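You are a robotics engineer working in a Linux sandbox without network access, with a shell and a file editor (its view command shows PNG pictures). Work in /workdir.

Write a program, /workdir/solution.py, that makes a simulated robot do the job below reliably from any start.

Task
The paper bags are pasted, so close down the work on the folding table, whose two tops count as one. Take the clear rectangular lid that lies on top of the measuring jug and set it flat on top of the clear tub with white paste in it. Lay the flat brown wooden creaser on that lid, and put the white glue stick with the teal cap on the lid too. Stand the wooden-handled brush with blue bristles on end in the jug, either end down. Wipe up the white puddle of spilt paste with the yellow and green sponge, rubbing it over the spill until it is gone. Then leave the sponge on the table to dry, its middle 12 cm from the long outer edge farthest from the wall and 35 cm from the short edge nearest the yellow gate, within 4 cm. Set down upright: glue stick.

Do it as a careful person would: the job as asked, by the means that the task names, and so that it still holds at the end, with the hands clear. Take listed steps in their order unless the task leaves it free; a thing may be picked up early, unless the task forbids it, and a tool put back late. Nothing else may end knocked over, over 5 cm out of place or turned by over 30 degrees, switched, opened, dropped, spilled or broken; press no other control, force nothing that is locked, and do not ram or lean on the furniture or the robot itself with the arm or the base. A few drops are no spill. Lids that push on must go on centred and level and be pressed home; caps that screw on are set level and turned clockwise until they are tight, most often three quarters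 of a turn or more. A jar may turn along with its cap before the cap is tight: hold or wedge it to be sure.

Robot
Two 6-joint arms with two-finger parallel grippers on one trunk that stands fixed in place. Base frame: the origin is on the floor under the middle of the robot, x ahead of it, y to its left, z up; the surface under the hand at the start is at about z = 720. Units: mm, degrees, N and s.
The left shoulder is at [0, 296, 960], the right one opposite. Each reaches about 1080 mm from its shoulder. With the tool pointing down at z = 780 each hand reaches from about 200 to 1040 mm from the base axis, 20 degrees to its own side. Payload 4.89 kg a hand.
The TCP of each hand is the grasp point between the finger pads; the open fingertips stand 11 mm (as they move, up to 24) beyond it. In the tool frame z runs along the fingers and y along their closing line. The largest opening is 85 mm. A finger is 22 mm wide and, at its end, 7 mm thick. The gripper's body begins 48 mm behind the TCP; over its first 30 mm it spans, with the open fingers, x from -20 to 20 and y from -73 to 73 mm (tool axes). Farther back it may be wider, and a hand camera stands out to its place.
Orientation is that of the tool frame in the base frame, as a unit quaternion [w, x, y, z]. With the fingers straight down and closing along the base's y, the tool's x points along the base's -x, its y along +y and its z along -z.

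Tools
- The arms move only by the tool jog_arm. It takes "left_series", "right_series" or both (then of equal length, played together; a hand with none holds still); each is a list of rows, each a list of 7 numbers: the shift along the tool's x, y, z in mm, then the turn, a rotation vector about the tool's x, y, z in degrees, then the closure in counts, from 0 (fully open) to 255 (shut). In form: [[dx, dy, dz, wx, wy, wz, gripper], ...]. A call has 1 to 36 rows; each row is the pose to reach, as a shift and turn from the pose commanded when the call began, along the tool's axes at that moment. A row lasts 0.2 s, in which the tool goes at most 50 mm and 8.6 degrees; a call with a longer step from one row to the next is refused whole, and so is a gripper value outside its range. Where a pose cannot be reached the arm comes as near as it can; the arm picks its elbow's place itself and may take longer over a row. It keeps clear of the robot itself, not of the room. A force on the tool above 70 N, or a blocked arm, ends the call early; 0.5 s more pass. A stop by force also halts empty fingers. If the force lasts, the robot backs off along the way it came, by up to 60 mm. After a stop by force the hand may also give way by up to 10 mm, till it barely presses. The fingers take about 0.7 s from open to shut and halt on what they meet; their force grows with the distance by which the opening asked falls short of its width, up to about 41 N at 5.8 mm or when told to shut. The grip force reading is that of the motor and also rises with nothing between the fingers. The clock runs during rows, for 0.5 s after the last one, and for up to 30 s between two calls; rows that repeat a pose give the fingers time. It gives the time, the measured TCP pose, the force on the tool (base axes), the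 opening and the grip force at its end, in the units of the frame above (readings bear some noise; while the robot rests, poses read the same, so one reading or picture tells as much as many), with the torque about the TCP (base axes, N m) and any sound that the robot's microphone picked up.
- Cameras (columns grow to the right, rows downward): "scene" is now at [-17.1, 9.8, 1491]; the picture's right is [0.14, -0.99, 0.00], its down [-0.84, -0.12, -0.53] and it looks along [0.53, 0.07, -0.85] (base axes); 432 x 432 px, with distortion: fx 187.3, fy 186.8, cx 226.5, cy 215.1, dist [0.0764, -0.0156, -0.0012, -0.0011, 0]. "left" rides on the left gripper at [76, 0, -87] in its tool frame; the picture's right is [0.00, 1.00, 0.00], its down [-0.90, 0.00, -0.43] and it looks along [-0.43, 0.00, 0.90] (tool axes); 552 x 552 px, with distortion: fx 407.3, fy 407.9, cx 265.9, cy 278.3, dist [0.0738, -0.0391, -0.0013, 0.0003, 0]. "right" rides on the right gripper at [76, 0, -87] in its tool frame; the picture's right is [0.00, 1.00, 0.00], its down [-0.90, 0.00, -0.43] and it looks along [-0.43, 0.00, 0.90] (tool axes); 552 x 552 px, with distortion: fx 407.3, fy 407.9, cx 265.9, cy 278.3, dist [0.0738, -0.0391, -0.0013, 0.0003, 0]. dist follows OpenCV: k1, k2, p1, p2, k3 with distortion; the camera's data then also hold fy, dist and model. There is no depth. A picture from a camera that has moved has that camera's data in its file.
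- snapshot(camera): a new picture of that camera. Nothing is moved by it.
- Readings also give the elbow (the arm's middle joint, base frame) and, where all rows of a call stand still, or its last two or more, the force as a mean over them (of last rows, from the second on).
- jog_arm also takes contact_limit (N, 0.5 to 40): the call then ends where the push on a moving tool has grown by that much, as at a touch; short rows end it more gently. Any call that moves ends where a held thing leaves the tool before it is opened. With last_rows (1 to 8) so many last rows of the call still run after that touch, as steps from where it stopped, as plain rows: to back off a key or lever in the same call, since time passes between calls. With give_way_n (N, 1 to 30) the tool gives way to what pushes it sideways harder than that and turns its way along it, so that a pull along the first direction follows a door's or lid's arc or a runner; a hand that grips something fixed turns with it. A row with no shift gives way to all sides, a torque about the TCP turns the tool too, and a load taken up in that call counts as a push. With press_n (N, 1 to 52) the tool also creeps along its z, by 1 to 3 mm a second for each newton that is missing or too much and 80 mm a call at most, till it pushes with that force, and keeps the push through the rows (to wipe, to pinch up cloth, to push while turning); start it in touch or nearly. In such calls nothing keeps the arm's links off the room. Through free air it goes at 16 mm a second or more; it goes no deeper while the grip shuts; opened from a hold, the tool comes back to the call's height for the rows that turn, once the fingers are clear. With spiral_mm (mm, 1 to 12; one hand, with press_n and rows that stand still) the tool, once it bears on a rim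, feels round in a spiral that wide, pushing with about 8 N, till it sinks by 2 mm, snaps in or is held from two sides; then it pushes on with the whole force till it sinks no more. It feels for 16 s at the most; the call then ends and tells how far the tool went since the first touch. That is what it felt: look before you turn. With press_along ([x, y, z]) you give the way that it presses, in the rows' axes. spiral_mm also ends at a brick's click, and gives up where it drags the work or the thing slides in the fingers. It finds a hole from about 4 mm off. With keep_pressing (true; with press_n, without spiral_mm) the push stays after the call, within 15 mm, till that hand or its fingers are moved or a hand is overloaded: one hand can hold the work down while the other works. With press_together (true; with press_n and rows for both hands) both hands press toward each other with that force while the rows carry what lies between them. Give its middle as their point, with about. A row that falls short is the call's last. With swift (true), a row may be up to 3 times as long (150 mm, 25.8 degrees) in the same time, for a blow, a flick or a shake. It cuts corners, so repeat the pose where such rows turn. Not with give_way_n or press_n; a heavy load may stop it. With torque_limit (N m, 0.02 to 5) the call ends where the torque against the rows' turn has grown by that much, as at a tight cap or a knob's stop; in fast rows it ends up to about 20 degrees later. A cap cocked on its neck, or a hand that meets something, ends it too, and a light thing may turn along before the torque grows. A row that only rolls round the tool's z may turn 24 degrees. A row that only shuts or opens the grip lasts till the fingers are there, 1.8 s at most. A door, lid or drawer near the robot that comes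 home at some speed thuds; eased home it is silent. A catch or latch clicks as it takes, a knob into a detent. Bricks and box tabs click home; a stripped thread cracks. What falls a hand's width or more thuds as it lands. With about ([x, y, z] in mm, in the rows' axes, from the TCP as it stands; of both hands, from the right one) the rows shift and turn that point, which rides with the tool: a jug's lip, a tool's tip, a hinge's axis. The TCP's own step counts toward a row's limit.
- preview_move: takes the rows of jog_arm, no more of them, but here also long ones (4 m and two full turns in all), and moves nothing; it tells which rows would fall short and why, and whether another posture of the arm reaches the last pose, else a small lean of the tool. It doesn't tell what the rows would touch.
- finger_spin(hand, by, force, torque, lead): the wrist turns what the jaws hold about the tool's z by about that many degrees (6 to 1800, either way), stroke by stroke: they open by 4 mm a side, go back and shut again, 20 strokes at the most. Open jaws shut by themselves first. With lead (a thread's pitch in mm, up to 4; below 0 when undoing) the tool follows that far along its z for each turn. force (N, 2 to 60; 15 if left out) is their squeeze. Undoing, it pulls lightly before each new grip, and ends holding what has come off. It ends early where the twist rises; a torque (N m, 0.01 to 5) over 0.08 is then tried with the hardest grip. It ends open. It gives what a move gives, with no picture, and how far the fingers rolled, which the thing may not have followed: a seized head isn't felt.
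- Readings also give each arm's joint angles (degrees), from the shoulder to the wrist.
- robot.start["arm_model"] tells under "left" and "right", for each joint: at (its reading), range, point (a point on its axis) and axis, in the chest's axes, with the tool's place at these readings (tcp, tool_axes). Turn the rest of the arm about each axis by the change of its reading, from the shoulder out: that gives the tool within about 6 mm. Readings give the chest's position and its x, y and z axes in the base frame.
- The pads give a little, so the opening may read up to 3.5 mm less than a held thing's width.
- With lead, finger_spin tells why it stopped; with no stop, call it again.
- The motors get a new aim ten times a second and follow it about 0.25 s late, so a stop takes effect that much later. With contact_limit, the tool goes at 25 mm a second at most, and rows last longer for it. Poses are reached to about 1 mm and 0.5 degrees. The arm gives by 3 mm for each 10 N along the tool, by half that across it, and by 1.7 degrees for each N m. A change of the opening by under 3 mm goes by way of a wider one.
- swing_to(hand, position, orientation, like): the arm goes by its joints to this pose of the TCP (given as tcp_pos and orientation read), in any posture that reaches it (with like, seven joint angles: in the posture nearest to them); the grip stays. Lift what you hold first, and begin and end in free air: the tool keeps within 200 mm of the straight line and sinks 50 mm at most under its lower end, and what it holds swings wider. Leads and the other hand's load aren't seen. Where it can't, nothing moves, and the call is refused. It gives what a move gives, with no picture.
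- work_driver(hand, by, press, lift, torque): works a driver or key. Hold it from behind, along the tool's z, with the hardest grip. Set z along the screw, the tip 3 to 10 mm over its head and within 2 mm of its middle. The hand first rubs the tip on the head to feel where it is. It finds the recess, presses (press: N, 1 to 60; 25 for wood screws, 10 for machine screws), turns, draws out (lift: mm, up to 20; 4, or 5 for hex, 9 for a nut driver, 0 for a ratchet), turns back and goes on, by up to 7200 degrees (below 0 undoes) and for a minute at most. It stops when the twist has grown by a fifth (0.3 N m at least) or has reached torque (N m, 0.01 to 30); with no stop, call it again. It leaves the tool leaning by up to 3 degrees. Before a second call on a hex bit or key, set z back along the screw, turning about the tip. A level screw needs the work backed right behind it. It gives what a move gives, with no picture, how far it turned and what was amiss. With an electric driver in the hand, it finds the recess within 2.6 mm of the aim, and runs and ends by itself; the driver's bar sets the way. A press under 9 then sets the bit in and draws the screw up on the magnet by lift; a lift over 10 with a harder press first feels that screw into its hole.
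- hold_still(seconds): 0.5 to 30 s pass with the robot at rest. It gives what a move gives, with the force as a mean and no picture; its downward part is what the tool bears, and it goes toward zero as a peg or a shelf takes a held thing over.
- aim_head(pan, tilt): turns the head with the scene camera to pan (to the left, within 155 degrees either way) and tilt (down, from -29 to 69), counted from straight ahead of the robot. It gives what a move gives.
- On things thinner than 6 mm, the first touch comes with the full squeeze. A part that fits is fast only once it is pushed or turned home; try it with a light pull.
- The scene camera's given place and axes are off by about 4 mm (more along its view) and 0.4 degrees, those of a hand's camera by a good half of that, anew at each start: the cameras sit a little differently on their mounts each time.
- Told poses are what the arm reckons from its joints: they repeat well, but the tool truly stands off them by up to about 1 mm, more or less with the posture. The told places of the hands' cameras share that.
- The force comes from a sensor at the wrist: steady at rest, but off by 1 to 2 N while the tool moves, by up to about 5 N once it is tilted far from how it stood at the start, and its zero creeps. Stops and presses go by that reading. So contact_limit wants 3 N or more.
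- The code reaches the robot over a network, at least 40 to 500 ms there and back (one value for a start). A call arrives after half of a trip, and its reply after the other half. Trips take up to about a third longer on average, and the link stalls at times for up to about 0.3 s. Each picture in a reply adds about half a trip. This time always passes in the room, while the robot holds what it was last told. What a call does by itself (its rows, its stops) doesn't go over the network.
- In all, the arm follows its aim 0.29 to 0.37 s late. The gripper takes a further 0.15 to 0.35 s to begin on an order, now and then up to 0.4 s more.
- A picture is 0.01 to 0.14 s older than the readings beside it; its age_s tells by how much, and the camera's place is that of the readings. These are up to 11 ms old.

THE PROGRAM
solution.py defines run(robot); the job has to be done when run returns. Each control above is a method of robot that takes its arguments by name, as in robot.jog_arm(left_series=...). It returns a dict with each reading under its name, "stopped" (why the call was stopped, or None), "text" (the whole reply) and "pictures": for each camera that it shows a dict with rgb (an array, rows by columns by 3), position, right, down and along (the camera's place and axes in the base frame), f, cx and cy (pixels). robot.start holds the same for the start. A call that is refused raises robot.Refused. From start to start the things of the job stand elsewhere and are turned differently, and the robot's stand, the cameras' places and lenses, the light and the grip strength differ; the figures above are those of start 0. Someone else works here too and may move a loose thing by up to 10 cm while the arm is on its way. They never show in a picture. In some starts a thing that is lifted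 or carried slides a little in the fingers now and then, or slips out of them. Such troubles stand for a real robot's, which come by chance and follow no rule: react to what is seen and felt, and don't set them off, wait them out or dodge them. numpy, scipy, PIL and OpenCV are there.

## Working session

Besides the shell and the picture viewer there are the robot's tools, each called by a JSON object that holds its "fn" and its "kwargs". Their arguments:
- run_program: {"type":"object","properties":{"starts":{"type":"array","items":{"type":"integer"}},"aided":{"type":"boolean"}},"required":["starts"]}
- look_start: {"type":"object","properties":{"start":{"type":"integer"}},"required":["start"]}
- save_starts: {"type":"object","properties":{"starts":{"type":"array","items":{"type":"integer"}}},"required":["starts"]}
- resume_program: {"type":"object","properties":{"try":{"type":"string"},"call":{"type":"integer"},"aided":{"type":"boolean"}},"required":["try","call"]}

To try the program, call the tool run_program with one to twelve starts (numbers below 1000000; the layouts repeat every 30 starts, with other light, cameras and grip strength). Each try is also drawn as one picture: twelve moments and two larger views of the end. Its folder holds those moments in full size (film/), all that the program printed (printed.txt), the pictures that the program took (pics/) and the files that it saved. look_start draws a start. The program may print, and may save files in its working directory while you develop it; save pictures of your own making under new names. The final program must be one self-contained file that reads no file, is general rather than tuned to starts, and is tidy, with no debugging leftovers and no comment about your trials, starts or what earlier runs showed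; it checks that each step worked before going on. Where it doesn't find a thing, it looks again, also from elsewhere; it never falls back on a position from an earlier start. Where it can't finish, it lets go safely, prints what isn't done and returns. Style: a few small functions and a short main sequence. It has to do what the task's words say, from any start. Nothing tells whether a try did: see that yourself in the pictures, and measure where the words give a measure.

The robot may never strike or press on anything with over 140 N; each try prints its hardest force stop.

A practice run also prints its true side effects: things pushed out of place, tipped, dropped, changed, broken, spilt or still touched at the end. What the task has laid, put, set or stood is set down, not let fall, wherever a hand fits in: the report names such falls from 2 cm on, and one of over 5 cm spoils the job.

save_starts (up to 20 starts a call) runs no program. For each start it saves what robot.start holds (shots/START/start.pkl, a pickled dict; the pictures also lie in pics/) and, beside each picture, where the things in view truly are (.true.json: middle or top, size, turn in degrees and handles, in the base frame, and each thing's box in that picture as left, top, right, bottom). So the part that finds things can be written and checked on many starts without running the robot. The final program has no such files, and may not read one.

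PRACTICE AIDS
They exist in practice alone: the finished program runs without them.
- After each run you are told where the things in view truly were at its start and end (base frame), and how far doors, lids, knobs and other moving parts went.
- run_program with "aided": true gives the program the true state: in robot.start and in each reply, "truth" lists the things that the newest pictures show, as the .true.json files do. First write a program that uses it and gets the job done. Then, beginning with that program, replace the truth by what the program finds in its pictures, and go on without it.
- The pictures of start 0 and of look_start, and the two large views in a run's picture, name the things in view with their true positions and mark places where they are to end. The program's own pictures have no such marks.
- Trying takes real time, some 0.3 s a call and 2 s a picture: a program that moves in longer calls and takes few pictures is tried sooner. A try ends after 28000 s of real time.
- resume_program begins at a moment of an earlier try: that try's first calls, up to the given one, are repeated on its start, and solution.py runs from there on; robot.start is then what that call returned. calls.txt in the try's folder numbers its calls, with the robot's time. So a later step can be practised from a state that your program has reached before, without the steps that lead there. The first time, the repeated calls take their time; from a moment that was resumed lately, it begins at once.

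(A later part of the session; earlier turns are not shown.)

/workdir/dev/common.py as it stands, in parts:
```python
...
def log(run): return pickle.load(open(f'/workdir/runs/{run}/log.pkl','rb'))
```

```bash
cd /workdir && sed -n 481,1000p dev/sol.py
```

```text
        self.opening = opening
        self.jog(np.zeros((2, 6)))

    def is_empty(self):
        return self.read("width") < 1.2 or self.read("grip_force") < 0.8

    def take(self, form, pose):
        """Sinks around a thing and shuts the fingers; tells whether they hold it as they should."""
        growth = (tip(form.width) - tip(form.opening)) * unit(pose[4]).real + 0.4
        met = self.feel_down(raised(pose, -growth), 5) if form.thin else self.feel_down(pose, 0)
        if form.thin and met is not None and met < 4:
            self.move(raised(self.pose(), growth))
        elif form.thin or met is not None:
            return False
        self.set_opening(form.width if form.soft else 0)
        return not self.is_empty() and abs(self.read("width") - form.width) < min(0.6 * form.width, 9)

    def back_off(self, opening):
        self.load = None
        self.set_opening(opening)
        self.go(self.drawn_in(anchored([0, 0, -50], self.pose())), step=25)

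    def view(self):
        picture = self.robot.snapshot(camera=self.side)["pictures"][self.side]
        corners = [list(product(*box.T)) for box in hand_boxes(self.read("width"))[:4]]
        screens = list(placed(self.pose(), np.reshape(corners, (2, -1, 3))))
        if self.load and self.load.form.hues:
            form = self.load.form
            screens.append(placed(held(self.pose(), self.load.grip), prism(form.outline * 1.1, 0, form.height)))
        return View(picture, screens)

    def viewpoint(self, xy, height, yaw=None):
        """A pose with the camera at a height over a point, or as nearly over it as the arm reaches."""
        options = [(0, yaw)] if yaw is not None else []
        for lean, yaw in options + [(lean, self.azimuth(xy)) for lean in range(0, 50, 6)]:
            eye = xy - (height - TABLE) * np.tan(np.radians(lean)) * unit(yaw)
            pose = self.wound(anchored(CAMERA, pose_at(eye, height, yaw, lean - 13)))
            if self.slack(pose) > 10:
                break
        return pose

    def park(self):
        self.opening = 85.0
        self.travel(pose_at(420 + 460j * self.sign, 1080))


Plan = namedtuple("Plan", "cost arm grip pose")
Load = namedtuple("Load", "name form grip source")


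def holding(thing, grip):
    """The pose of a hand that has this grip on a thing."""
    return np.r_[placed(thing, grip.pose[:3]), thing[3:] + grip.pose[3:]]


def held(hand, grip):
    """The pose of a thing on which a hand has this grip."""
    return anchored(grip.pose[:3], np.r_[hand[:3], hand[3:] - grip.pose[3:]])


class Bench:
    """What is known of the table and the things on it, and the ways to look at them."""

    def __init__(self, robot):
        self.robot = robot
        self.arms = [Arm(robot, "left"), Arm(robot, "right")]
        self.arm = self.arms[1]
        self.seen = {}
        self.paper = np.empty((0, 3))
        self.spill = self.stain = np.empty(0)
        self.shifts = cycle((0, 70 - 70j, -60 + 80j))
        self.failed_grips = []

    def place_of(self, name):
        if name not in self.seen:
            raise Stuck(f"the {name} was not found")
        return self.seen[name].pose

    def corner(self):
        """The table's outer corner on the robot's side and toward the gate, which is on its right."""
        return anchored([125, 150, 0], self.place_of("table"))

    def on_table(self, xy, margin=0):
        away = within(self.corner(), xy) - TABLE_SIZE / 2
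        return (abs(away.real) < TABLE_SIZE.real / 2 - margin) & (abs(away.imag) < TABLE_SIZE.imag / 2 - margin)

    def over(self, name, xy, margin=0):
        """Whether points lie within the outline of a thing, grown by a margin."""
        if name not in self.seen:
            return np.zeros(np.shape(xy), bool)
        away, outline = within(self.place_of(name), xy), self.seen[name].form.outline
        return (abs(away.real) < outline.real.max() + margin) & (abs(away.imag) < outline.imag.max() + margin)

    def plausible(self, name, pose):
        if name == "table":
            return True
        if pose[2] in (TUB_RIM, LID_FLOOR):
            return self.over("tub", flat(pose))
        inside_tub = self.over("tub", flat(pose), {"lid": -40, "jug": 40}.get(name, -np.inf))
        return self.on_table(flat(pose), -20) and not inside_tub

    def nearest(self, xy):
        return self.arms[int(xy.imag < 0)]

    def use(self, arm):
        """Makes room for one arm by parking the other."""
        self.arms[arm is self.arms[0]].park()
        self.arm = arm

    def look(self, arm, xy, height, yaw=None):
        self.use(arm)
        if not arm.load:
            arm.opening = 85.0
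        arm.travel(arm.viewpoint(xy, max(height, FREE_AIR + 105), yaw))
        return arm.view()

    def spot(self, name, views, levels=None):
        """Looks for a thing in views and keeps the best sighting; tells whether there was one."""
        found = []
        for view, form in product(views, FORMS[name]):
            for level in levels or form.levels:
                depth = view.eye[2] - level - form.height
                centre = view.cast([view.lens[0, 2], 250], level + form.height)[0]
                radius = depth * (0.62 if form.rings else 2)
                found += sightings(view, form, level, centre, radius, form.yaws, 0.85)
        best = max((s for s in found if self.plausible(name, s.pose)), key=lambda s: s.score, default=None)
        if best:
            self.seen[name] = best
            if name == "lid" and best.pose[2] == JUG_RIM:
                self.seen["jug"] = Sighting(1, FORMS["jug"][0], pose_at(flat(best.pose), TABLE))
        return best is not None

    def survey(self):
        """Views from high over all the table, from other places each time."""
        shift = next(self.shifts)
        return [self.look(self.nearest(xy), xy + shift, TABLE + 510) for xy in STATIONS]

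    def missing(self):
        return [name for name in FORMS if name not in self.seen and name != "jug"]

    def take_stock(self):
        """Looks for the table, the things on it, the piles of paper and the spill."""
        views = self.survey()
        for name in self.missing():
            if name == "table" or "table" in self.seen:
                self.spot(name, views, FORMS[name][0].levels[:1])
        for view in views if "table" in self.seen else ():
            self.spot_white(view)

    def spot_white(self, view):
        """Big white patches are paper; a small round one away from the tub is the spill."""
        points = grid(flat(view.eye), 450, 3)
        for patch, whole in white_patches(view, points, self.on_table(points, 15)):
            area, span = 9 * len(patch), 2 * abs(patch - patch.mean()).max()
            if area > 15000:
                self.paper = np.vstack([self.paper, prism(patch[::29], PAPER_TOP, PAPER_TOP - 50, PAPER_TOP - 100)])
            elif whole and area > max(2000, 0.35 * span ** 2) and not self.over("tub", patch.mean()):
                self.spill = max(self.spill, patch, key=len)

    def close_up(self, name, arm, yaw):
        """A view from straight over the thing that shows it, or None."""
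        for _ in range(3):
            before = self.place_of(name)
            view = self.look(arm, flat(before), before[2] + self.seen[name].form.height + 290, yaw)
            if not self.spot(name, [view]):
                return None
            if abs(flat(self.place_of(name) - before)) < 40:
                break
        return view

    def find(self, name, arm=None, yaw=None):
        """Measures a thing's place from close by; if it is not there, looks from higher up, then all over."""
        xy = flat(self.place_of(name))
        arm = arm or (self.arm if abs(xy - self.arm.base) < 830 else self.nearest(xy))
        view = self.close_up(name, arm, yaw)
        if not view and self.spot(name, [self.look(arm, xy, TABLE + 540)]):
            view = self.close_up(name, arm, yaw)
        if not view and not arm.load and self.spot(name, self.survey()):
            view = self.close_up(name, self.nearest(flat(self.place_of(name))), yaw)
        if not view:
            raise Mishap(f"the {name} was not found")
        return view

    def still_there(self, name, view):
        _, form, pose = self.seen[name]
        return bool(sightings(view, form, pose[2], flat(pose), 9, [pose[3]], 0.25))

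    def measure_stain(self):
        """Finds the points around the spill's place that still have paste on them."""
        if not len(self.spill):
            raise Stuck("the spill was not found")
        centre = self.spill.mean()
        view, points = self.look(self.nearest(centre), centre, TABLE), grid(centre, 130)
        usable = self.on_table(points, 20) & ~self.over("tub", points, 25)
        patches = [patch for patch, _ in white_patches(view, points, usable)]
        near = [patch for patch in patches if abs(patch.mean() - self.spill).min() < 40]
        self.stain = np.concatenate([np.empty(0), *near])


class Handler(Bench):
    """Plans how to take and set down the things, and does it."""

    def obstacles(self, name):
        """The other things as clouds of points; the last is guesswork: the paper's height and the jug's handle."""
        clouds = [cloud(sighting) for other, sighting in self.seen.items() if other not in (name, "table")]
        jug = [flat(sighting.pose) for other, sighting in self.seen.items() if other == "jug"]
        handle = [prism(xy + circle(100, 15), JUG_RIM - 15, JUG_RIM - 50, JUG_RIM - 85) for xy in jug]
        return clouds + [np.vstack([self.paper, *handle])]

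    def gaps(self, clouds, pose, opening, load=None):
        """How far each cloud keeps from the hand and from what it holds."""
        bodies = [(pose, hand_boxes(opening))]
        if load:
            corners = prism(load.form.outline, 0, load.form.height)
            bodies.append((held(pose, load.grip), np.array([[corners.min(0), corners.max(0)]])))
        nearby = [points[abs(flat(points) - flat(pose)) < 280] for points in clouds]
        return np.array([min(clearance(points, *body) for body in bodies) for points in nearby])

    def strain(self, arm, clouds, pose, opening, load=None):
        """How awkward it is to come down to a pose; infinite if it cannot be done."""
        slack = min(arm.slack(pose), arm.slack(raised(pose, 50)))
        if slack < 0:
            return np.inf
        gaps = self.gaps(clouds, pose, opening, load)
        if gaps[:-1].min(initial=0) < -10:
            return np.inf
        crowding = np.maximum(25 - gaps, 0) ** 2
        twist = abs(pose[3] - arm.azimuth(flat(pose)))
        crossing = max(-arm.sign * pose[1], 0)
        return crowding[:-1].sum() + crowding[-1] / 4 + max(30 - slack, 0) ** 2 / 4 + twist / 4 + crossing / 2

    def drying_spot(self):
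        return flat(placed(self.corner(), solid(DRYING_SPOT, 0)))

    def goals(self, name, form):
        """The poses in which a thing may be left."""
        host = self.place_of(HOSTS[name]) if name in HOSTS else pose_at(self.drying_spot(), TABLE)
        spots, level, yaws = {
            "lid": ([0], TUB_RIM, (0, 180)),
            "creaser": ([27, -27], LID_FLOOR, range(0, 360, 30)),
            "glue stick": ([54, -54, 54 + 25j, 54 - 25j, -54 + 25j, -54 - 25j], LID_FLOOR, range(0, 360, 30)),
            "brush": ([0], JUG_FLOOR, range(0, 360, 15)),
            "sponge": ([0], TABLE, range(0, 360, 30)),
        }[name]
        goals = [pose_at(flat(host) + spot * unit(host[3]), level, host[3] + yaw) for spot, yaw in product(spots, yaws)]
        return [anchored(form.foot, goal + [0, 0, 0, 0, 90]) for goal in goals] if form.foot else goals

    def plan_release(self, arm, load, clouds):
        poses = [arm.wound(holding(goal, load.grip)) for goal in self.goals(load.name, load.form)]
        costs = [self.strain(arm, clouds, pose, load.form.opening, load) + abs(pose[3] - load.source[3]) / 4
                 for pose in poses]
        return Plan(min(costs), arm, load.grip, poses[np.argmin(costs)])

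    def plan_grip(self, name, arms):
        """The arm and grip with which a thing is best taken and then set down where it belongs."""
        place, form, clouds, plans = self.place_of(name), self.seen[name].form, self.obstacles(name), []
        for arm in arms:
            options = []
            for grip in form.grips:
                pose = arm.wound(holding(place, grip))
                failures = sum(grip is failed for failed in self.failed_grips)
                cost = self.strain(arm, clouds, pose, form.opening) + grip.cost + 150 * failures
                options.append(Plan(cost + 30 * (arm is not self.arm), arm, grip, pose))
            for plan in sorted(options, key=lambda p: p.cost)[:6]:
                release = self.plan_release(arm, Load(name, form, plan.grip, plan.pose), clouds)
                plans.append(plan._replace(cost=plan.cost + release.cost))
        best = min(plans, key=lambda p: p.cost)
        if best.cost == np.inf:
            raise Stuck(f"no hand can take the {name} to its place")
        return best

    def carry(self, arm, pose):
        """Takes the load to a pose, no higher than it must to pass over the other things."""
        here, clouds = arm.pose(), self.obstacles(arm.load.name)
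        way = np.linspace(here, pose, 14)
        for height in np.arange(max(here[2] + 20, pose[2]), FREE_AIR + 150, 15):
            way[:, 2] = height
            if all(self.gaps(clouds, p, arm.load.form.width, arm.load).min() > 15 for p in way):
                break
        arm.go(raised(here, 4), raised(here, 15), arm.drawn_in(way[0]), arm.drawn_in(way[-1]), pose, step=28)

    def approach(self, name, come_near):
        """Comes near a thing and makes sure that it is still where it was seen; else finds it and comes again."""
        trusted = False
        for _ in range(4):
            plan = come_near()
            if trusted or self.still_there(name, plan.arm.view()):
                return plan
            before = self.place_of(name)
            self.find(name, plan.arm, plan.pose[3])
            trusted = abs(flat(self.place_of(name) - before)) < 6
        raise Mishap(f"the {name} does not stay put")

    def pick(self, name, arms=None):
        """Takes a thing and tells which arm holds it."""
        def hover():
            plan = self.plan_grip(name, arms or self.arms)
            self.use(plan.arm)
            plan.arm.opening = self.seen[name].form.opening
            plan.arm.travel(raised(plan.pose, 50))
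            return plan

        self.find(name, arms and arms[0])
        _, arm, grip, pose = self.approach(name, hover)
        form = self.seen[name].form
        if not arm.take(form, pose):
            self.failed_grips.append(grip)
            arm.back_off(form.opening)
            raise Mishap(f"the fingers missed the {name}")
        arm.load = Load(name, form, grip, arm.pose())
        return arm

    def lower(self, arm):
        """Brings the load to its place and down until it bears there."""
        load = arm.load

        def hover():
            plan = self.plan_release(arm, load, self.obstacles(load.name))
            if plan.cost == np.inf:
                raise Mishap(f"the {load.name} cannot be set down with this grip")
            goal = held(plan.pose, load.grip)
            height = JUG_RIM + 30 if load.name == "brush" else goal[2] + 45
            self.carry(arm, arm.drawn_in(holding(pose_at(flat(goal), height, goal[3]), load.grip)))
            return plan

        pose = (self.approach(HOSTS[load.name], hover) if load.name in HOSTS else hover()).pose
        if load.form.foot:
            above = raised(pose, 165 if load.name == "brush" else 25)
            level = arm.pose()
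            arm.go(raised(level, max(0, above[2] - level[2] - 40)), above, step=28)
        met = arm.feel_down(pose, 12)
        if met is None or met > 22:
            raise Mishap(f"the {load.name} did not come down where it should")

    def release(self, arm):
        self.seen[arm.load.name] = Sighting(1, arm.load.form, held(arm.pose(), arm.load.grip))
        arm.back_off(arm.load.form.opening)

    def let_go(self):
        """Puts back whatever a hand still holds; what it has lost is then looked for under it."""
        for arm in self.arms:
            if arm.load and not arm.is_empty():
                self.carry(arm, raised(arm.load.source, 30))
                arm.feel_down(arm.load.source, 12)
            if arm.load:
                self.release(arm)

    def strokes(self, arm):
        """Hand poses that take the sponge to and fro over the stain, keeping clear of the other things."""
        load, clouds, options = arm.load, self.obstacles("sponge")[:-1], []
        for yaw in (0, 90, 45, -45):
            local, way = self.stain / unit(yaw), []
            middle, reach = (local.real.min() + local.real.max()) / 2, max(np.ptp(local.real) / 2 - 20, 5)
            lane = np.arange(local.imag.min() - 15, local.imag.max() + 25, 15)
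            for index, x in enumerate(np.linspace(middle - reach, middle + reach, 2 + int(reach // 20))):
                way += [pose_at((x + 1j * y) * unit(yaw), load.source[2], yaw) for y in lane[::(-1) ** index]]
            clear = [p for p in way if arm.slack(p) > 0 and self.gaps(clouds, p, load.form.width, load).min() > 10]
            options.append((len(clear) / len(way) - abs(yaw) / 1000, clear))
        return max(options, key=lambda option: option[0])[1]

    def rub(self, arm):
        way = self.strokes(arm)
        if not way:
            raise Stuck("the sponge cannot get at the spill")
        self.carry(arm, raised(way[0], 20))
        if arm.feel_down(way[0], 12) is None:
            raise Mishap("the sponge did not meet the table")
        level = arm.pose()[2] - way[0][2]
        arm.move(*[raised(pose, level) for pose in way + way[-2::-1]], step=16, press_n=6)


# The steps, each with its check

def all_is_found(bench):
    return not bench.missing() and len(bench.spill) > 0


def lid_is_on(bench):
    view = bench.find("tub")
    if not bench.spot("lid", [view], [TUB_RIM]):
        return False
    off = bench.place_of("lid") - bench.place_of("tub")
    return abs(flat(off)) < 10 and abs(wrap(off[3], 180)) < 6


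def is_on_lid(bench, name):
    view = bench.find("tub")
    if not bench.spot("lid", [view], [TUB_RIM]):
        raise Stuck("the lid is not on the tub")
    if not bench.spot(name, [view]):
        return False
    _, form, pose = bench.seen[name]
    return pose[2] == LID_FLOOR and not form.foot and bench.over("lid", flat(pose), -25)


def brush_is_in(bench):
    view = bench.find("jug")
    heads = [view.cast(blob, JUG_FLOOR + 25).mean() for blob in view.blobs(FORMS["brush"][0].hues[:1])]
    return any(abs(head - flat(bench.place_of("jug"))) < 45 for head in heads)


def is_wiped_up(bench):
    bench.measure_stain()
    if len(bench.stain) > DROP:
        return False
    bench.find("sponge")
    return abs(flat(bench.place_of("sponge")) - bench.drying_spot()) < 15


def hands_are_clear(bench):
    for arm in bench.arms:
        arm.park()
    return True


def put(bench, name):
    arm = bench.pick(name)
    bench.lower(arm)
    bench.release(arm)


def stand_brush(bench):
    arm = bench.pick("brush")
    bench.lower(arm)
    form, grip = arm.load.form, arm.load.grip
    brush = held(arm.pose(), grip)
    foot = placed(brush, form.foot) + [0, 0, 0.5]
    leaning = [holding(anchored(form.foot, np.r_[foot, brush[3], 90 - lean]), grip) for lean in range(3, 19, 3)]
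    arm.go(*leaning)
    bench.release(arm)


def wipe_up(bench):
    arm = bench.pick("sponge", [bench.nearest(bench.spill.mean())])
    if len(bench.stain) > DROP:
        bench.rub(arm)
    bench.lower(arm)
    bench.release(arm)


STEPS = (
    ("finding all the things", all_is_found, Handler.take_stock),
    ("lid on the tub", lid_is_on, lambda bench: put(bench, "lid")),
    ("creaser on the lid", lambda bench: is_on_lid(bench, "creaser"), lambda bench: put(bench, "creaser")),
    ("glue stick on the lid", lambda bench: is_on_lid(bench, "glue stick"), lambda bench: put(bench, "glue stick")),
    ("brush in the jug", brush_is_in, stand_brush),
    ("spill wiped and sponge laid out", is_wiped_up, wipe_up),
)


def ensure(bench, title, is_done, do):
    """Tries a step until its check passes, and tells whether it did."""
    try:
        for tried in range(TRIES + 1):
            try:
                bench.let_go()
                if is_done(bench):
                    return True
                if tried < TRIES:
                    do(bench)
            except (Mishap, bench.robot.Refused) as mishap:
                print("Trying again:", mishap)
        raise Stuck("it did not work in several tries")
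    except Stuck as reason:
        print(f"Not done: {title} ({reason})")
        return False


def run(robot):
    bench = Handler(robot)
    done = [step for step in STEPS if ensure(bench, *step)]
    for step in STEPS[2:5]:
        if step in done:
            ensure(bench, *step)
    ensure(bench, "hands clear", hands_are_clear, hands_are_clear)
```

```bash
cd /workdir && cat dev/tail.py dev/exp_wipe.py dev/common.py dev/show.py dev/jugdata.py dev/t8.py; ls
```

```text
# ---- practice logging only ----
import pickle as _pk, time as _tm, traceback as _tb, builtins as _bi
_LOG, _T = [], [0.0]
def _dbg(*a):
    with open('debug.txt', 'a') as f: _bi.print(f'[{_T[0]:.0f}]', *a, file=f)
def print(*a):
    _bi.print(f'[{_T[0]:.0f}]', *a); _dbg('PRINT', *a)
def _r(x): return np.round(x, 1).tolist()
_jog = Arm.jog
def _jog2(self, rows, **o):
    st = _jog(self, rows, **o); _T[0] = self.readings['time']; _N[0] += 1
    _dbg(f'    #{_N[0]} {self.side[0]} {len(rows)} rows {o or ""} ->', _r(self.pose()), 'F', self.read('force'), 'w', self.read('width'), self.read('grip_force'), (st or '')[:110], self.readings.pop('sound', '') or '')
    return st
Arm.jog = _jog2
_N = [0]
_View = View.__init__
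def _view2(self, pic, screens):
    _View(self, pic, screens); _N[0] += 1
    who = [f.name for f in _tb.extract_stack()[:-2] if f.name not in ('<lambda>', '<listcomp>')][-3:]
    arm = _tb.sys._getframe(1).f_locals['self']
    _LOG.append(dict(tag=f'{_T[0]:.0f}s ' + '/'.join(who[-2:]), side=arm.side, pose=arm.pose(), width=arm.read('width'), pic=pic, screens=screens))
    _dbg(f'  PIC {len(_LOG) - 1} #{_N[0]}', '/'.join(who))
View.__init__ = _view2
def _wrapm(cls, name, say):
    f = getattr(cls, name)
    def g(self, *a, **k):
        out = f(self, *a, **k); _dbg(name, say(self, out, *a, **k)); return out
    setattr(cls, name, g)
_wrapm(Bench, 'spot', lambda b, out, n, *a: f"{n} " + (f"form{FORMS[n].index(b.seen[n].form)} score {b.seen[n].score:.2f} {_r(b.seen[n].pose)}" if out else 'NONE'))
def _st(b, out, n, view):
    _, form, pose = b.seen[n]; y = np.array([pose[3]])
    fs = list(match_rings(view, form, pose[2], flat(pose), 9, y, 0.0) if form.rings else match_blobs(view, form, pose[2], y, 0.01))
    return f"{n} {out} " + str([(round(float(s.score), 2), round(float(abs(flat(s.pose - pose))), 1)) for s in sorted(fs, key=lambda s: -s.score)[:2]])
_wrapm(Bench, 'still_there', _st)
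_wrapm(Bench, 'measure_stain', lambda b, out, *a: f"{len(b.stain)} mm2 at {np.round(b.stain.mean()) if len(b.stain) else ''}")
_wrapm(Handler, 'plan_grip', lambda b, p, n, *a: f"{n} {p.arm.side} cost {p.cost:.0f} {_r(p.pose)} gaps {np.round(b.gaps(b.obstacles(n), p.pose, b.seen[n].form.opening))}")
_wrapm(Arm, 'feel_down', lambda a, out, *k: out if out is None else round(out, 1))
_run = run
def run(robot):
    t0 = _tm.process_time()
    try:
        _run(robot)
    except Exception:
        print(_tb.format_exc()[-900:])
    finally:
        _dbg('cpu', round(_tm.process_time() - t0)); _pk.dump(_LOG, open('log.pkl', 'wb'))

def _run(robot):
    b = Handler(robot); b.take_stock() if False else None
    T = {t['name']: t for t in robot.start['truth']}
    tb = flat(np.array(T['folding table']['top']))
    b.seen['table'] = Sighting(1, FORMS['table'][0], pose_at(tb - 302 - 450j, 720))
    t = T['paste tub']; b.seen['tub'] = Sighting(1, FORMS['tub'][0], pose_at(flat(np.array(t['centre'])), 720, t['yaw']))
    b.seen['sponge'] = Sighting(1, FORMS['sponge'][0], pose_at(flat(np.array(T['sponge']['centre'])), 720))
    c = tb - 282 + 56j
    k = {385: 0, 623: 1, 582: 2, 490: 3, 674: 4, 592: 5, 587: 6, 507: 7}[int(T['sponge']['centre'][0])]
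    print('strategy', k)
    arm = b.pick('sponge', [b.arms[0]])
    z = arm.load.source[2]
    def spiral(r, turns, n=24):
        u = np.linspace(0, 1, turns * n); return r * u * unit(360 * turns * u)
    def saw(r, n): return np.array([r * (i + 1) / n * (-1) ** i for i in range(n)])
    def even(p, step):
        run = np.r_[0, np.cumsum(abs(np.diff(p)))]; return np.interp(np.arange(0, run[-1], step), run, p)
    zig = np.array([-20 - 60j, -20 + 60j, 20 + 60j, 20 - 60j, 20 + 60j, -20 + 60j, -20 - 60j])
    yaw, path, step, press = [
        (-90, np.r_[spiral(35, 4), spiral(35, 2)[::-1]], 16, 6),
        (-90, np.r_[spiral(35, 4), spiral(35, 2)[::-1]], 7, 6),
        (-90, np.r_[0, saw(40, 12), 0], 10, 6),
        (0, zig, 5, 6),
        (0, zig, 16, 14),
        (-90, np.r_[spiral(35, 4), spiral(35, 2)[::-1]], 16, 14),
        (0, zig, 16, 2),
        (-90, np.r_[spiral(20, 5), spiral(20, 2)[::-1]], 8, 3)][k]
    for rnd in range(2):
        way = [pose_at(c + p, z, yaw) for p in even(path, step)]
        b.carry(arm, raised(way[0], 20)); arm.feel_down(way[0], 12)
        level = arm.pose()[2] - z
        arm.move(*[raised(p, level) for p in way], step=17, press_n=press)
        arm.go(raised(arm.pose(), 60), pose_at(c + 150, 1050, 0, 0)); arm.view()
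import pickle, json, numpy as np, cv2, glob, os
def start(s): return pickle.load(open(f'/workdir/shots/{s}/start.pkl','rb'))
def truth(s):
    t={}
    for c in ['scene','left','right']:
        for th in json.load(open(f'/workdir/shots/{s}/pics/000_{c}.true.json'))['things']:
            t.setdefault(th['name'],th)
    return t
def load(png):
    d=json.load(open(png[:-4]+'.json'))
    for k in ('position','right','down','along','dist'): d[k]=np.array(d[k],float)
    d['rgb']=cv2.imread(png)[:,:,::-1].copy(); return d
def project(pic,P):
    d=np.asarray(P,float)-pic['position']; z=np.maximum(d@pic['along'],1e-3)
    x=d@pic['right']/z; y=d@pic['down']/z; r2=np.minimum(x*x+y*y,2.5)
    k1,k2,p1,p2,k3=pic['dist']; g=1+r2*(k1+r2*(k2+r2*k3))
    return np.stack([pic['f']*(x*g+2*p1*x*y+p2*(r2+2*x*x))+pic['cx'],pic['fy']*(y*g+p1*(r2+2*y*y)+2*p2*x*y)+pic['cy']],-1)
def ortho(pic,z,x0,x1,y0,y1,res=1.):
    X,Y=np.meshgrid(np.arange(x1,x0,-res),np.arange(y1,y0,-res),indexing='ij')
    uv=project(pic,np.stack([X,Y,np.full_like(X,z)],-1)).astype(np.float32)
    return cv2.remap(pic['rgb'],uv[...,0],uv[...,1],cv2.INTER_LINEAR)
def log(run): return pickle.load(open(f'/workdir/runs/{run}/log.pkl','rb'))
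from common import *
import sys
run,cols,size=sys.argv[1],int(sys.argv[2]),int(sys.argv[3]); sel=sys.argv[4:]
L=log(run); ims=[]
for i,e in enumerate(L):
    if sel and not any((s==str(i)) or (not s.isdigit() and s in e['tag']) for s in sel): continue
    im=cv2.resize(e['pic']['rgb'][:,:,::-1],(size,size),interpolation=cv2.INTER_AREA if size<552 else cv2.INTER_CUBIC).copy()
    cv2.putText(im,f"{i} {e['tag']} {e['side'][0]}",(4,16),0,0.5,(0,255,255),1); ims.append(im)
while len(ims)%cols: ims.append(np.zeros_like(ims[0]))
cv2.imwrite('/workdir/dev/a.png',np.vstack([np.hstack(ims[i:i+cols]) for i in range(0,len(ims),cols)]))
from common import *
import re, sol
from sol import *
np.set_printoptions(suppress=True,linewidth=200)
def V(e): return View(e['pic'],e['screens'])
def jugpics(run):
    txt=open(f'/workdir/runs/{run}/debug.txt').read().split('\n'); L=log(run); out=[]
    c=[complex(*map(float,re.search(r'\[([\d.-]+), ([\d.-]+), 720',l).groups())) for l in txt if 'spot jug form' in l][0]
    for k,l in enumerate(txt):
        if 'spot jug' in l or 'still_there jug' in l:
            m=re.search(r'PIC (\d+)',txt[k-1])
            if m and 'survey' not in txt[k-1]: out.append((int(m.group(1)),L[int(m.group(1))],c))
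    return out
from t7 import *
import sys,time
b0=Handler(Rb(start(0))); views=[ev(e) for e in log('008_start0')[:5]]
b0.spot('table',views[1:2]); b0.spot('tub',views[3:4])
for v in views: b0.spot_white(v)
tb0=np.array(truth(0)['folding table']['top'])
def bench(s,rng=None):
    t=truth(s); b=Handler(Rb(start(s))); tb=np.array(t['folding table']['top'])
    b.seen['table']=Sighting(1,FORMS['table'][0],pose_at(flat(tb)-302-450j,720))
    b.paper=b0.paper+tb-tb0; b.spill=b.stain=b0.spill+flat(tb-tb0)
    for n,m in N.items():
        c=flat(np.array(t[m]['centre'])); y=t[m].get('yaw',0)
        if n=='creaser': c+=(3.3+1.4j)*unit(y); y+=35.5
        if n=='brush': y+=180
        if n=='sponge':
            k=flat(np.array(t[m]['corners'])); y=np.angle(max(k[1]-k[0],k[2]-k[1],key=abs),deg=True)
        b.seen[n]=Sighting(1,FORMS[n][0],pose_at(c,865 if n=='lid' else 720,y))
    b.seen['jug']=Sighting(1,FORMS['jug'][0],pose_at(flat(b.seen['lid'].pose),720))
    return b
def sim(b,names=('lid','creaser','glue stick','brush','sponge'),verbose=True):
    out=[]
    for n in names:
        try: p=b.plan_grip(n,b.arms if n!='sponge' else b.arms[:1])
        except Stuck as e: out.append(f'{n} STUCK'); continue
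        f=b.seen[n].form; ld=Load(n,f,p.grip,p.pose); cl=b.obstacles(n); r=b.plan_release(p.arm,ld,cl)
        g=b.gaps(cl,p.pose,f.opening); g2=b.gaps(cl,r.pose,f.opening); b.arm=p.arm
        x=''
        if n=='sponge': x=f' strokes {len(b.strokes.__func__(b,type("A",(),dict(load=ld,slack=p.arm.slack))))}'
        out.append(f"{n[:3]} {p.arm.side[0]} c{p.cost:.0f} y{p.pose[3]:.0f}>{r.pose[3]:.0f} p{p.pose[4]:.0f} g{min(99,g[:-1].min()):.0f}/{min(99,g[-1]):.0f}>{min(99,g2[:-1].min()):.0f} s{min(99,p.arm.slack(p.pose)):.0f}>{min(99,p.arm.slack(r.pose)):.0f}"+x)
        b.seen[n]=Sighting(1,f,held(r.pose,p.grip))
        if n=='brush': b.seen[n]=Sighting(1,Form(circle(70,10),210),pose_at(flat(b.seen['jug'].pose),720))
    return out
if __name__=='__main__':
  for s in range(30):
    t0=time.time(); print(s,' | '.join(o.ljust(44) for o in sim(bench(s))),f'{time.time()-t0:.1f}s')
dev
pics
runs
shots
solution.py
start0
```

View /workdir/start0/pics/000_scene.png

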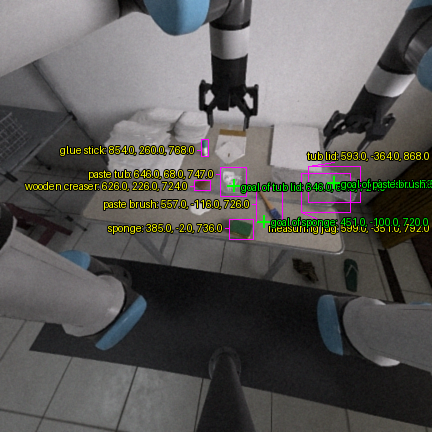

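```bash
cd /workdir && ls runs runs/011_start0 runs/012* | head -60; cat runs/011_start0/printed.txt; cat runs/011_start0/debug.txt | cut -c1-190 | tail -75
```

```text
runs:
003_start0
004_start0
005_start0
006_start0
007_start0
008_start0
008_start1
008_start10
008_start11
008_start2
008_start3
008_start4
008_start5
008_start6
008_start7
008_start8
008_start9
009_start0
010_start0
011_start0
011_start1
011_start2
011_start3
011_start4
011_start5
011_start6
011_start7
012_start0
012_start1
012_start2
012_start3
012_start4
012_start5
012_start6
012_start7

runs/011_start0:
calls.txt
debug.txt
film
film.png
log.pkl
pics
printed.txt
solution.py

runs/012_start0:
calls.txt
debug.txt
film
film.png
log.pkl
pics
printed.txt
solution.py

runs/012_start1:
calls.txt
debug.txt
[269] Trying again: the jug was not found
[159]     #68 r 21 rows  -> [679.9, -363.1, 921.5, 1.7, -15.2] F [1.0, 0.4, 0.4] w 17.5 40.1  
[159]   PIC 22 #69 stand_brush/lower/approach
[159] still_there jug True [(1.08, 1.7)]
[164]     #70 r 19 rows  -> [567.0, -366.8, 1076.9, 2.2, 75.0] F [-4.1, -6.1, -2.2] w 17.5 41.3  
[173]     #71 r 18 rows {'contact_limit': 4} -> [567.6, -366.0, 910.4, 1.7, 74.8] F [-3.6, -5.7, 0.1] w 17.5 40.3 stopped in row 13 (right hand): the force on the tool changed by as much as 
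[173] feel_down -1.7
[175]     #72 r 7 rows  -> [627.1, -364.8, 912.3, 1.7, 57.6] F [-1.9, -4.3, 8.8] w 17.5 40.8  
[177]     #73 r 2 rows  -> [627.1, -364.8, 912.5, 1.6, 57.5] F [-3.2, -4.5, -1.7] w 44.4 0.0  
[179]     #74 r 3 rows  -> [585.0, -366.1, 935.1, 1.6, 57.2] F [-3.0, -4.0, -1.0] w 44.4 0.0  
[182]     #75 r 13 rows  -> [642.6, -374.6, 1053.7, -9.1, -13.0] F [1.3, 0.1, 0.4] w 84.7 0.1  
[182]   PIC 23 #76 find/close_up/look
[182] spot jug form0 score 1.01 [590.1, -367.4, 720.0, -0.8, 0.0]
[185]     #77 r 9 rows  -> [421.0, -460.7, 1079.5, 0.3, 0.1] F [0.2, 0.5, 0.1] w 84.7 0.0  
[188]     #78 l 10 rows  -> [529.7, 196.3, 978.0, -10.6, -12.9] F [-0.3, 0.0, -0.2] w 85.2 0.0  
[188]   PIC 24 #79 g/measure_stain/look
[188] measure_stain 5552 mm2 at (477+207j)
[191]     #80 l 9 rows  -> [425.8, -36.8, 979.0, -37.8, -12.9] F [0.2, 0.4, 0.5] w 85.2 0.0  
[191]   PIC 25 #81 find/close_up/look
[191] spot sponge form0 score 4.04 [382.3, -3.0, 720.0, 80.0, 0.0]
[191] plan_grip sponge left cost 83 [382.3, -3.0, 754.2, -100.0, 0.0] gaps [ 88.  78.  inf 164. 108.  inf  inf]
[195]     #82 l 15 rows  -> [382.4, -2.4, 804.0, -100.2, 0.1] F [-0.4, 0.2, 0.2] w 85.2 0.0  
[195]   PIC 26 #83 wipe_up/pick/approach
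[195] still_there sponge True [(1.86, 5.0)]
[199]     #84 l 7 rows {'contact_limit': 4} -> [381.9, -3.3, 754.5, -100.2, 0.1] F [-0.5, -0.1, 0.5] w 85.2 0.0  
[199] feel_down None
[201]     #85 l 2 rows  -> [382.3, -3.5, 756.0, -100.2, 0.2] F [-0.3, 0.2, 4.0] w 49.7 5.4  
[204]     #86 l 13 rows  -> [420.3, 188.2, 775.5, -44.9, -0.7] F [0.0, -0.3, -0.3] w 49.2 4.2  
[207]     #87 l 15 rows {'contact_limit': 4} -> [421.8, 188.6, 757.7, -45.0, 0.5] F [0.1, 0.3, 2.7] w 49.2 5.8 stopped in row 8 (left hand): the force on the tool changed by as much as was a
[207] feel_down 1.7
[215]     #88 l 36 rows {'press_n': 6} -> [473.0, 160.1, 753.5, -44.9, 0.0] F [1.5, 2.4, 5.5] w 49.7 5.6  
[220]     #89 l 22 rows {'press_n': 6} -> [420.9, 187.3, 753.4, -44.8, -0.1] F [1.5, 2.8, 5.9] w 49.7 5.6  
[225]     #90 l 17 rows  -> [454.3, -101.5, 798.3, -90.0, 0.3] F [-0.4, -0.1, 0.2] w 49.2 4.4  
[228]     #91 l 15 rows {'contact_limit': 4} -> [455.8, -101.4, 757.4, -90.0, -0.1] F [-0.5, 0.3, 2.9] w 49.2 5.1 stopped in row 7 (left hand): the force on the tool changed by as much as wa
[228] feel_down 3.2
[230]     #92 l 2 rows  -> [455.9, -101.3, 756.7, -90.0, -0.1] F [-0.2, -0.3, 0.2] w 85.2 0.0  
[232]     #93 l 4 rows  -> [455.7, -101.5, 806.8, -90.0, 0.1] F [-0.5, -0.1, 0.3] w 85.2 0.0  
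[236]     #94 l 17 rows  -> [530.3, 195.5, 979.5, -10.6, -13.1] F [0.0, -0.1, 0.4] w 85.2 0.0  
[236]   PIC 27 #95 g/measure_stain/look
[236] measure_stain 0 mm2 at 
[239]     #96 l 11 rows  -> [496.9, -137.9, 977.9, -41.2, -13.1] F [0.2, 0.6, 0.2] w 85.2 0.1  
[239]   PIC 28 #97 find/close_up/look
[239] spot sponge form0 score 3.70 [453.2, -100.5, 720.0, 90.0, 0.0]
[242]     #98 l 10 rows  -> [694.2, 49.9, 977.7, -19.7, -12.8] F [0.1, 0.0, 0.2] w 85.2 0.0  
[242]   PIC 29 #99 find/close_up/look
[242] spot tub form0 score 1.50 [644.3, 67.5, 720.0, 7.3, 0.0]
[242] spot lid form0 score 1.40 [638.1, 64.0, 773.0, 7.1, 0.0]
[242] spot creaser form0 score 4.53 [667.4, 63.9, 776.5, 6.0, 0.0]
[242]   PIC 30 #100 find/close_up/look
[242] spot tub form0 score 1.49 [644.3, 67.4, 720.0, 7.4, 0.0]
[242] spot lid form0 score 1.38 [637.9, 63.9, 773.0, 7.2, 0.0]
[242] spot glue stick form0 score 5.08 [582.3, 30.2, 776.5, 0.0, 0.0]
[248]     #101 l 15 rows  -> [419.3, 459.0, 1081.7, 0.1, 0.0] F [-0.3, 0.1, -0.5] w 85.2 0.0  
[251]     #102 r 9 rows  -> [643.6, -375.8, 1052.6, -9.0, -12.8] F [0.4, 0.1, 1.3] w 84.7 0.0  
[251]   PIC 31 #103 find/close_up/look
[251] spot jug NONE
[253]     #104 r 6 rows  -> [644.2, -375.7, 1158.6, -9.0, -13.4] F [0.7, 0.0, 0.7] w 84.7 0.1  
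[253]   PIC 32 #105 brush_is_in/find/look
[253] spot jug NONE
[256]     #106 r 4 rows  -> [643.8, -378.8, 1128.0, -9.0, -12.8] F [0.6, -0.5, 1.1] w 84.7 0.0  
[256]   PIC 33 #107 find/survey/look
[259]     #108 r 9 rows  -> [770.8, -178.6, 1134.3, 8.5, -7.3] F [0.2, 0.1, 0.8] w 84.7 0.0  
[259]   PIC 34 #109 find/survey/look
[262]     #110 r 14 rows  -> [420.7, -459.2, 1078.6, -0.2, 0.3] F [0.3, -0.1, 0.5] w 84.7 0.1  
[266]     #111 l 13 rows  -> [641.7, 82.2, 1127.3, -18.9, -12.9] F [0.0, 0.3, 0.2] w 85.2 0.1  
[266]   PIC 35 #112 find/survey/look
[269]     #113 l 8 rows  -> [805.6, 233.5, 1141.8, -4.1, -1.0] F [-0.3, 0.3, -0.3] w 85.2 0.1  
[269]   PIC 36 #114 find/survey/look
[269] spot jug NONE
[269] PRINT Trying again: the jug was not found
[274]     #115 l 14 rows  -> [419.2, 458.0, 1079.7, 0.5, 0.1] F [-0.4, -0.2, 0.3] w 85.2 0.1  
[276]     #116 r 9 rows  -> [643.6, -375.3, 1053.4, -8.5, -13.1] F [0.3, -0.7, 1.2] w 84.7 0.0  
[276]   PIC 37 #117 find/close_up/look
[276] spot jug form0 score 1.05 [590.0, -367.2, 720.0, 2.6, 0.0]
[280]     #118 r 9 rows  -> [419.4, -459.1, 1079.8, -0.2, -0.0] F [0.1, 0.0, 1.1] w 84.7 0.1  
[280] cpu 22
```

```bash
cd /workdir/dev && cat > t15.py <<'E'
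from common import *
ims=[]
for s in range(8):
    L=log(f'012_start{s}'); row=[]
    for e in L[-2:]:
        row.append(cv2.resize(e['pic']['rgb'][:,:,::-1],(360,360),interpolation=cv2.INTER_AREA))
    im=np.vstack(row); cv2.putText(im,str(s),(4,20),0,0.7,(0,255,255),2); ims.append(im)
cv2.imwrite('a.png',np.vstack([np.hstack(ims[:4]),np.hstack(ims[4:])]))
E
python3 t15.py; ls ../runs/012_start0/film; cat ../runs/012_start1/debug.txt | cut -c1-170
```

```text
00_0s.png
01_5s.png
02_13s.png
03_13s.png
04_19s.png
05_30s.png
06_36s.png
07_43s.png
08_53s.png
09_53s.png
10_60s.png
11_60s.png
[0] PRINT strategy 7
[3]     #1 r 10 rows  -> [419.9, -460.3, 1079.9, 0.0, 0.0] F [0.0, 0.1, -0.3] w 85.1 0.0  
[5]     #2 l 8 rows  -> [558.5, 122.3, 977.6, -17.4, -13.1] F [-0.2, 0.4, -0.6] w 85.1 0.1  
[5]   PIC 0 #3 find/close_up/look
[5] spot sponge form0 score 5.92 [506.3, 143.2, 720.0, 134.0, 0.0]
[5] plan_grip sponge left cost 37 [506.3, 143.2, 754.2, -46.0, 0.0] gaps [76. inf]
[8]     #4 l 11 rows  -> [507.2, 143.4, 804.3, -46.1, 0.1] F [0.2, -0.2, 0.2] w 85.1 0.0  
[8]   PIC 1 #5 _run/pick/approach
[8] still_there sponge True [(4.03, 1.1)]
[12]     #6 l 7 rows {'contact_limit': 4} -> [506.3, 143.3, 754.6, -46.1, 0.1] F [0.4, 0.0, 0.3] w 85.1 0.1  
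[12] feel_down None
[14]     #7 l 2 rows  -> [506.9, 143.0, 756.2, -46.1, 0.3] F [0.1, 0.2, 3.4] w 49.9 5.1  
[17]     #8 l 11 rows  -> [528.4, 256.3, 774.5, -89.9, -0.0] F [0.3, 0.1, -0.1] w 49.7 4.2  
[19]     #9 l 15 rows {'contact_limit': 4} -> [529.5, 256.2, 757.4, -89.8, -0.2] F [0.6, 0.2, 2.1] w 49.7 5.0 stopped in row 9 (left hand): the force on the tool changed 
[19] feel_down 1.2
[27]     #10 l 36 rows {'press_n': 3} -> [523.8, 237.3, 756.0, -90.4, -0.1] F [-1.4, 2.0, 2.9] w 49.7 5.3  
[32]     #11 l 21 rows {'press_n': 3} -> [530.2, 257.9, 756.3, -89.9, 0.4] F [-1.2, -1.7, 3.1] w 49.7 5.4  
[36]     #12 l 15 rows  -> [677.8, 255.2, 1050.1, -0.1, 0.3] F [-0.1, 0.0, -0.5] w 49.7 3.8  
[36]   PIC 2 #13 <module>/run/_run
[42]     #14 l 27 rows  -> [528.3, 254.6, 775.9, -89.7, 0.1] F [-0.1, -0.1, -0.1] w 49.7 3.3  
[45]     #15 l 15 rows {'contact_limit': 4} -> [529.2, 256.1, 757.3, -90.1, 0.1] F [0.0, 0.1, 2.5] w 49.7 4.6 stopped in row 9 (left hand): the force on the tool changed 
[45] feel_down 1.1
[53]     #16 l 36 rows {'press_n': 3} -> [524.7, 237.6, 756.6, -90.2, -0.1] F [-1.2, 1.4, 3.0] w 49.7 5.3  
[58]     #17 l 21 rows {'press_n': 3} -> [529.5, 258.0, 756.6, -89.6, 0.2] F [-0.8, -1.4, 2.5] w 49.7 5.1  
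[61]     #18 l 15 rows  -> [677.6, 255.2, 1048.9, -0.5, 0.1] F [-0.3, 0.2, -0.7] w 49.7 4.1  
[61]   PIC 3 #19 <module>/run/_run
[61] cpu 0
```

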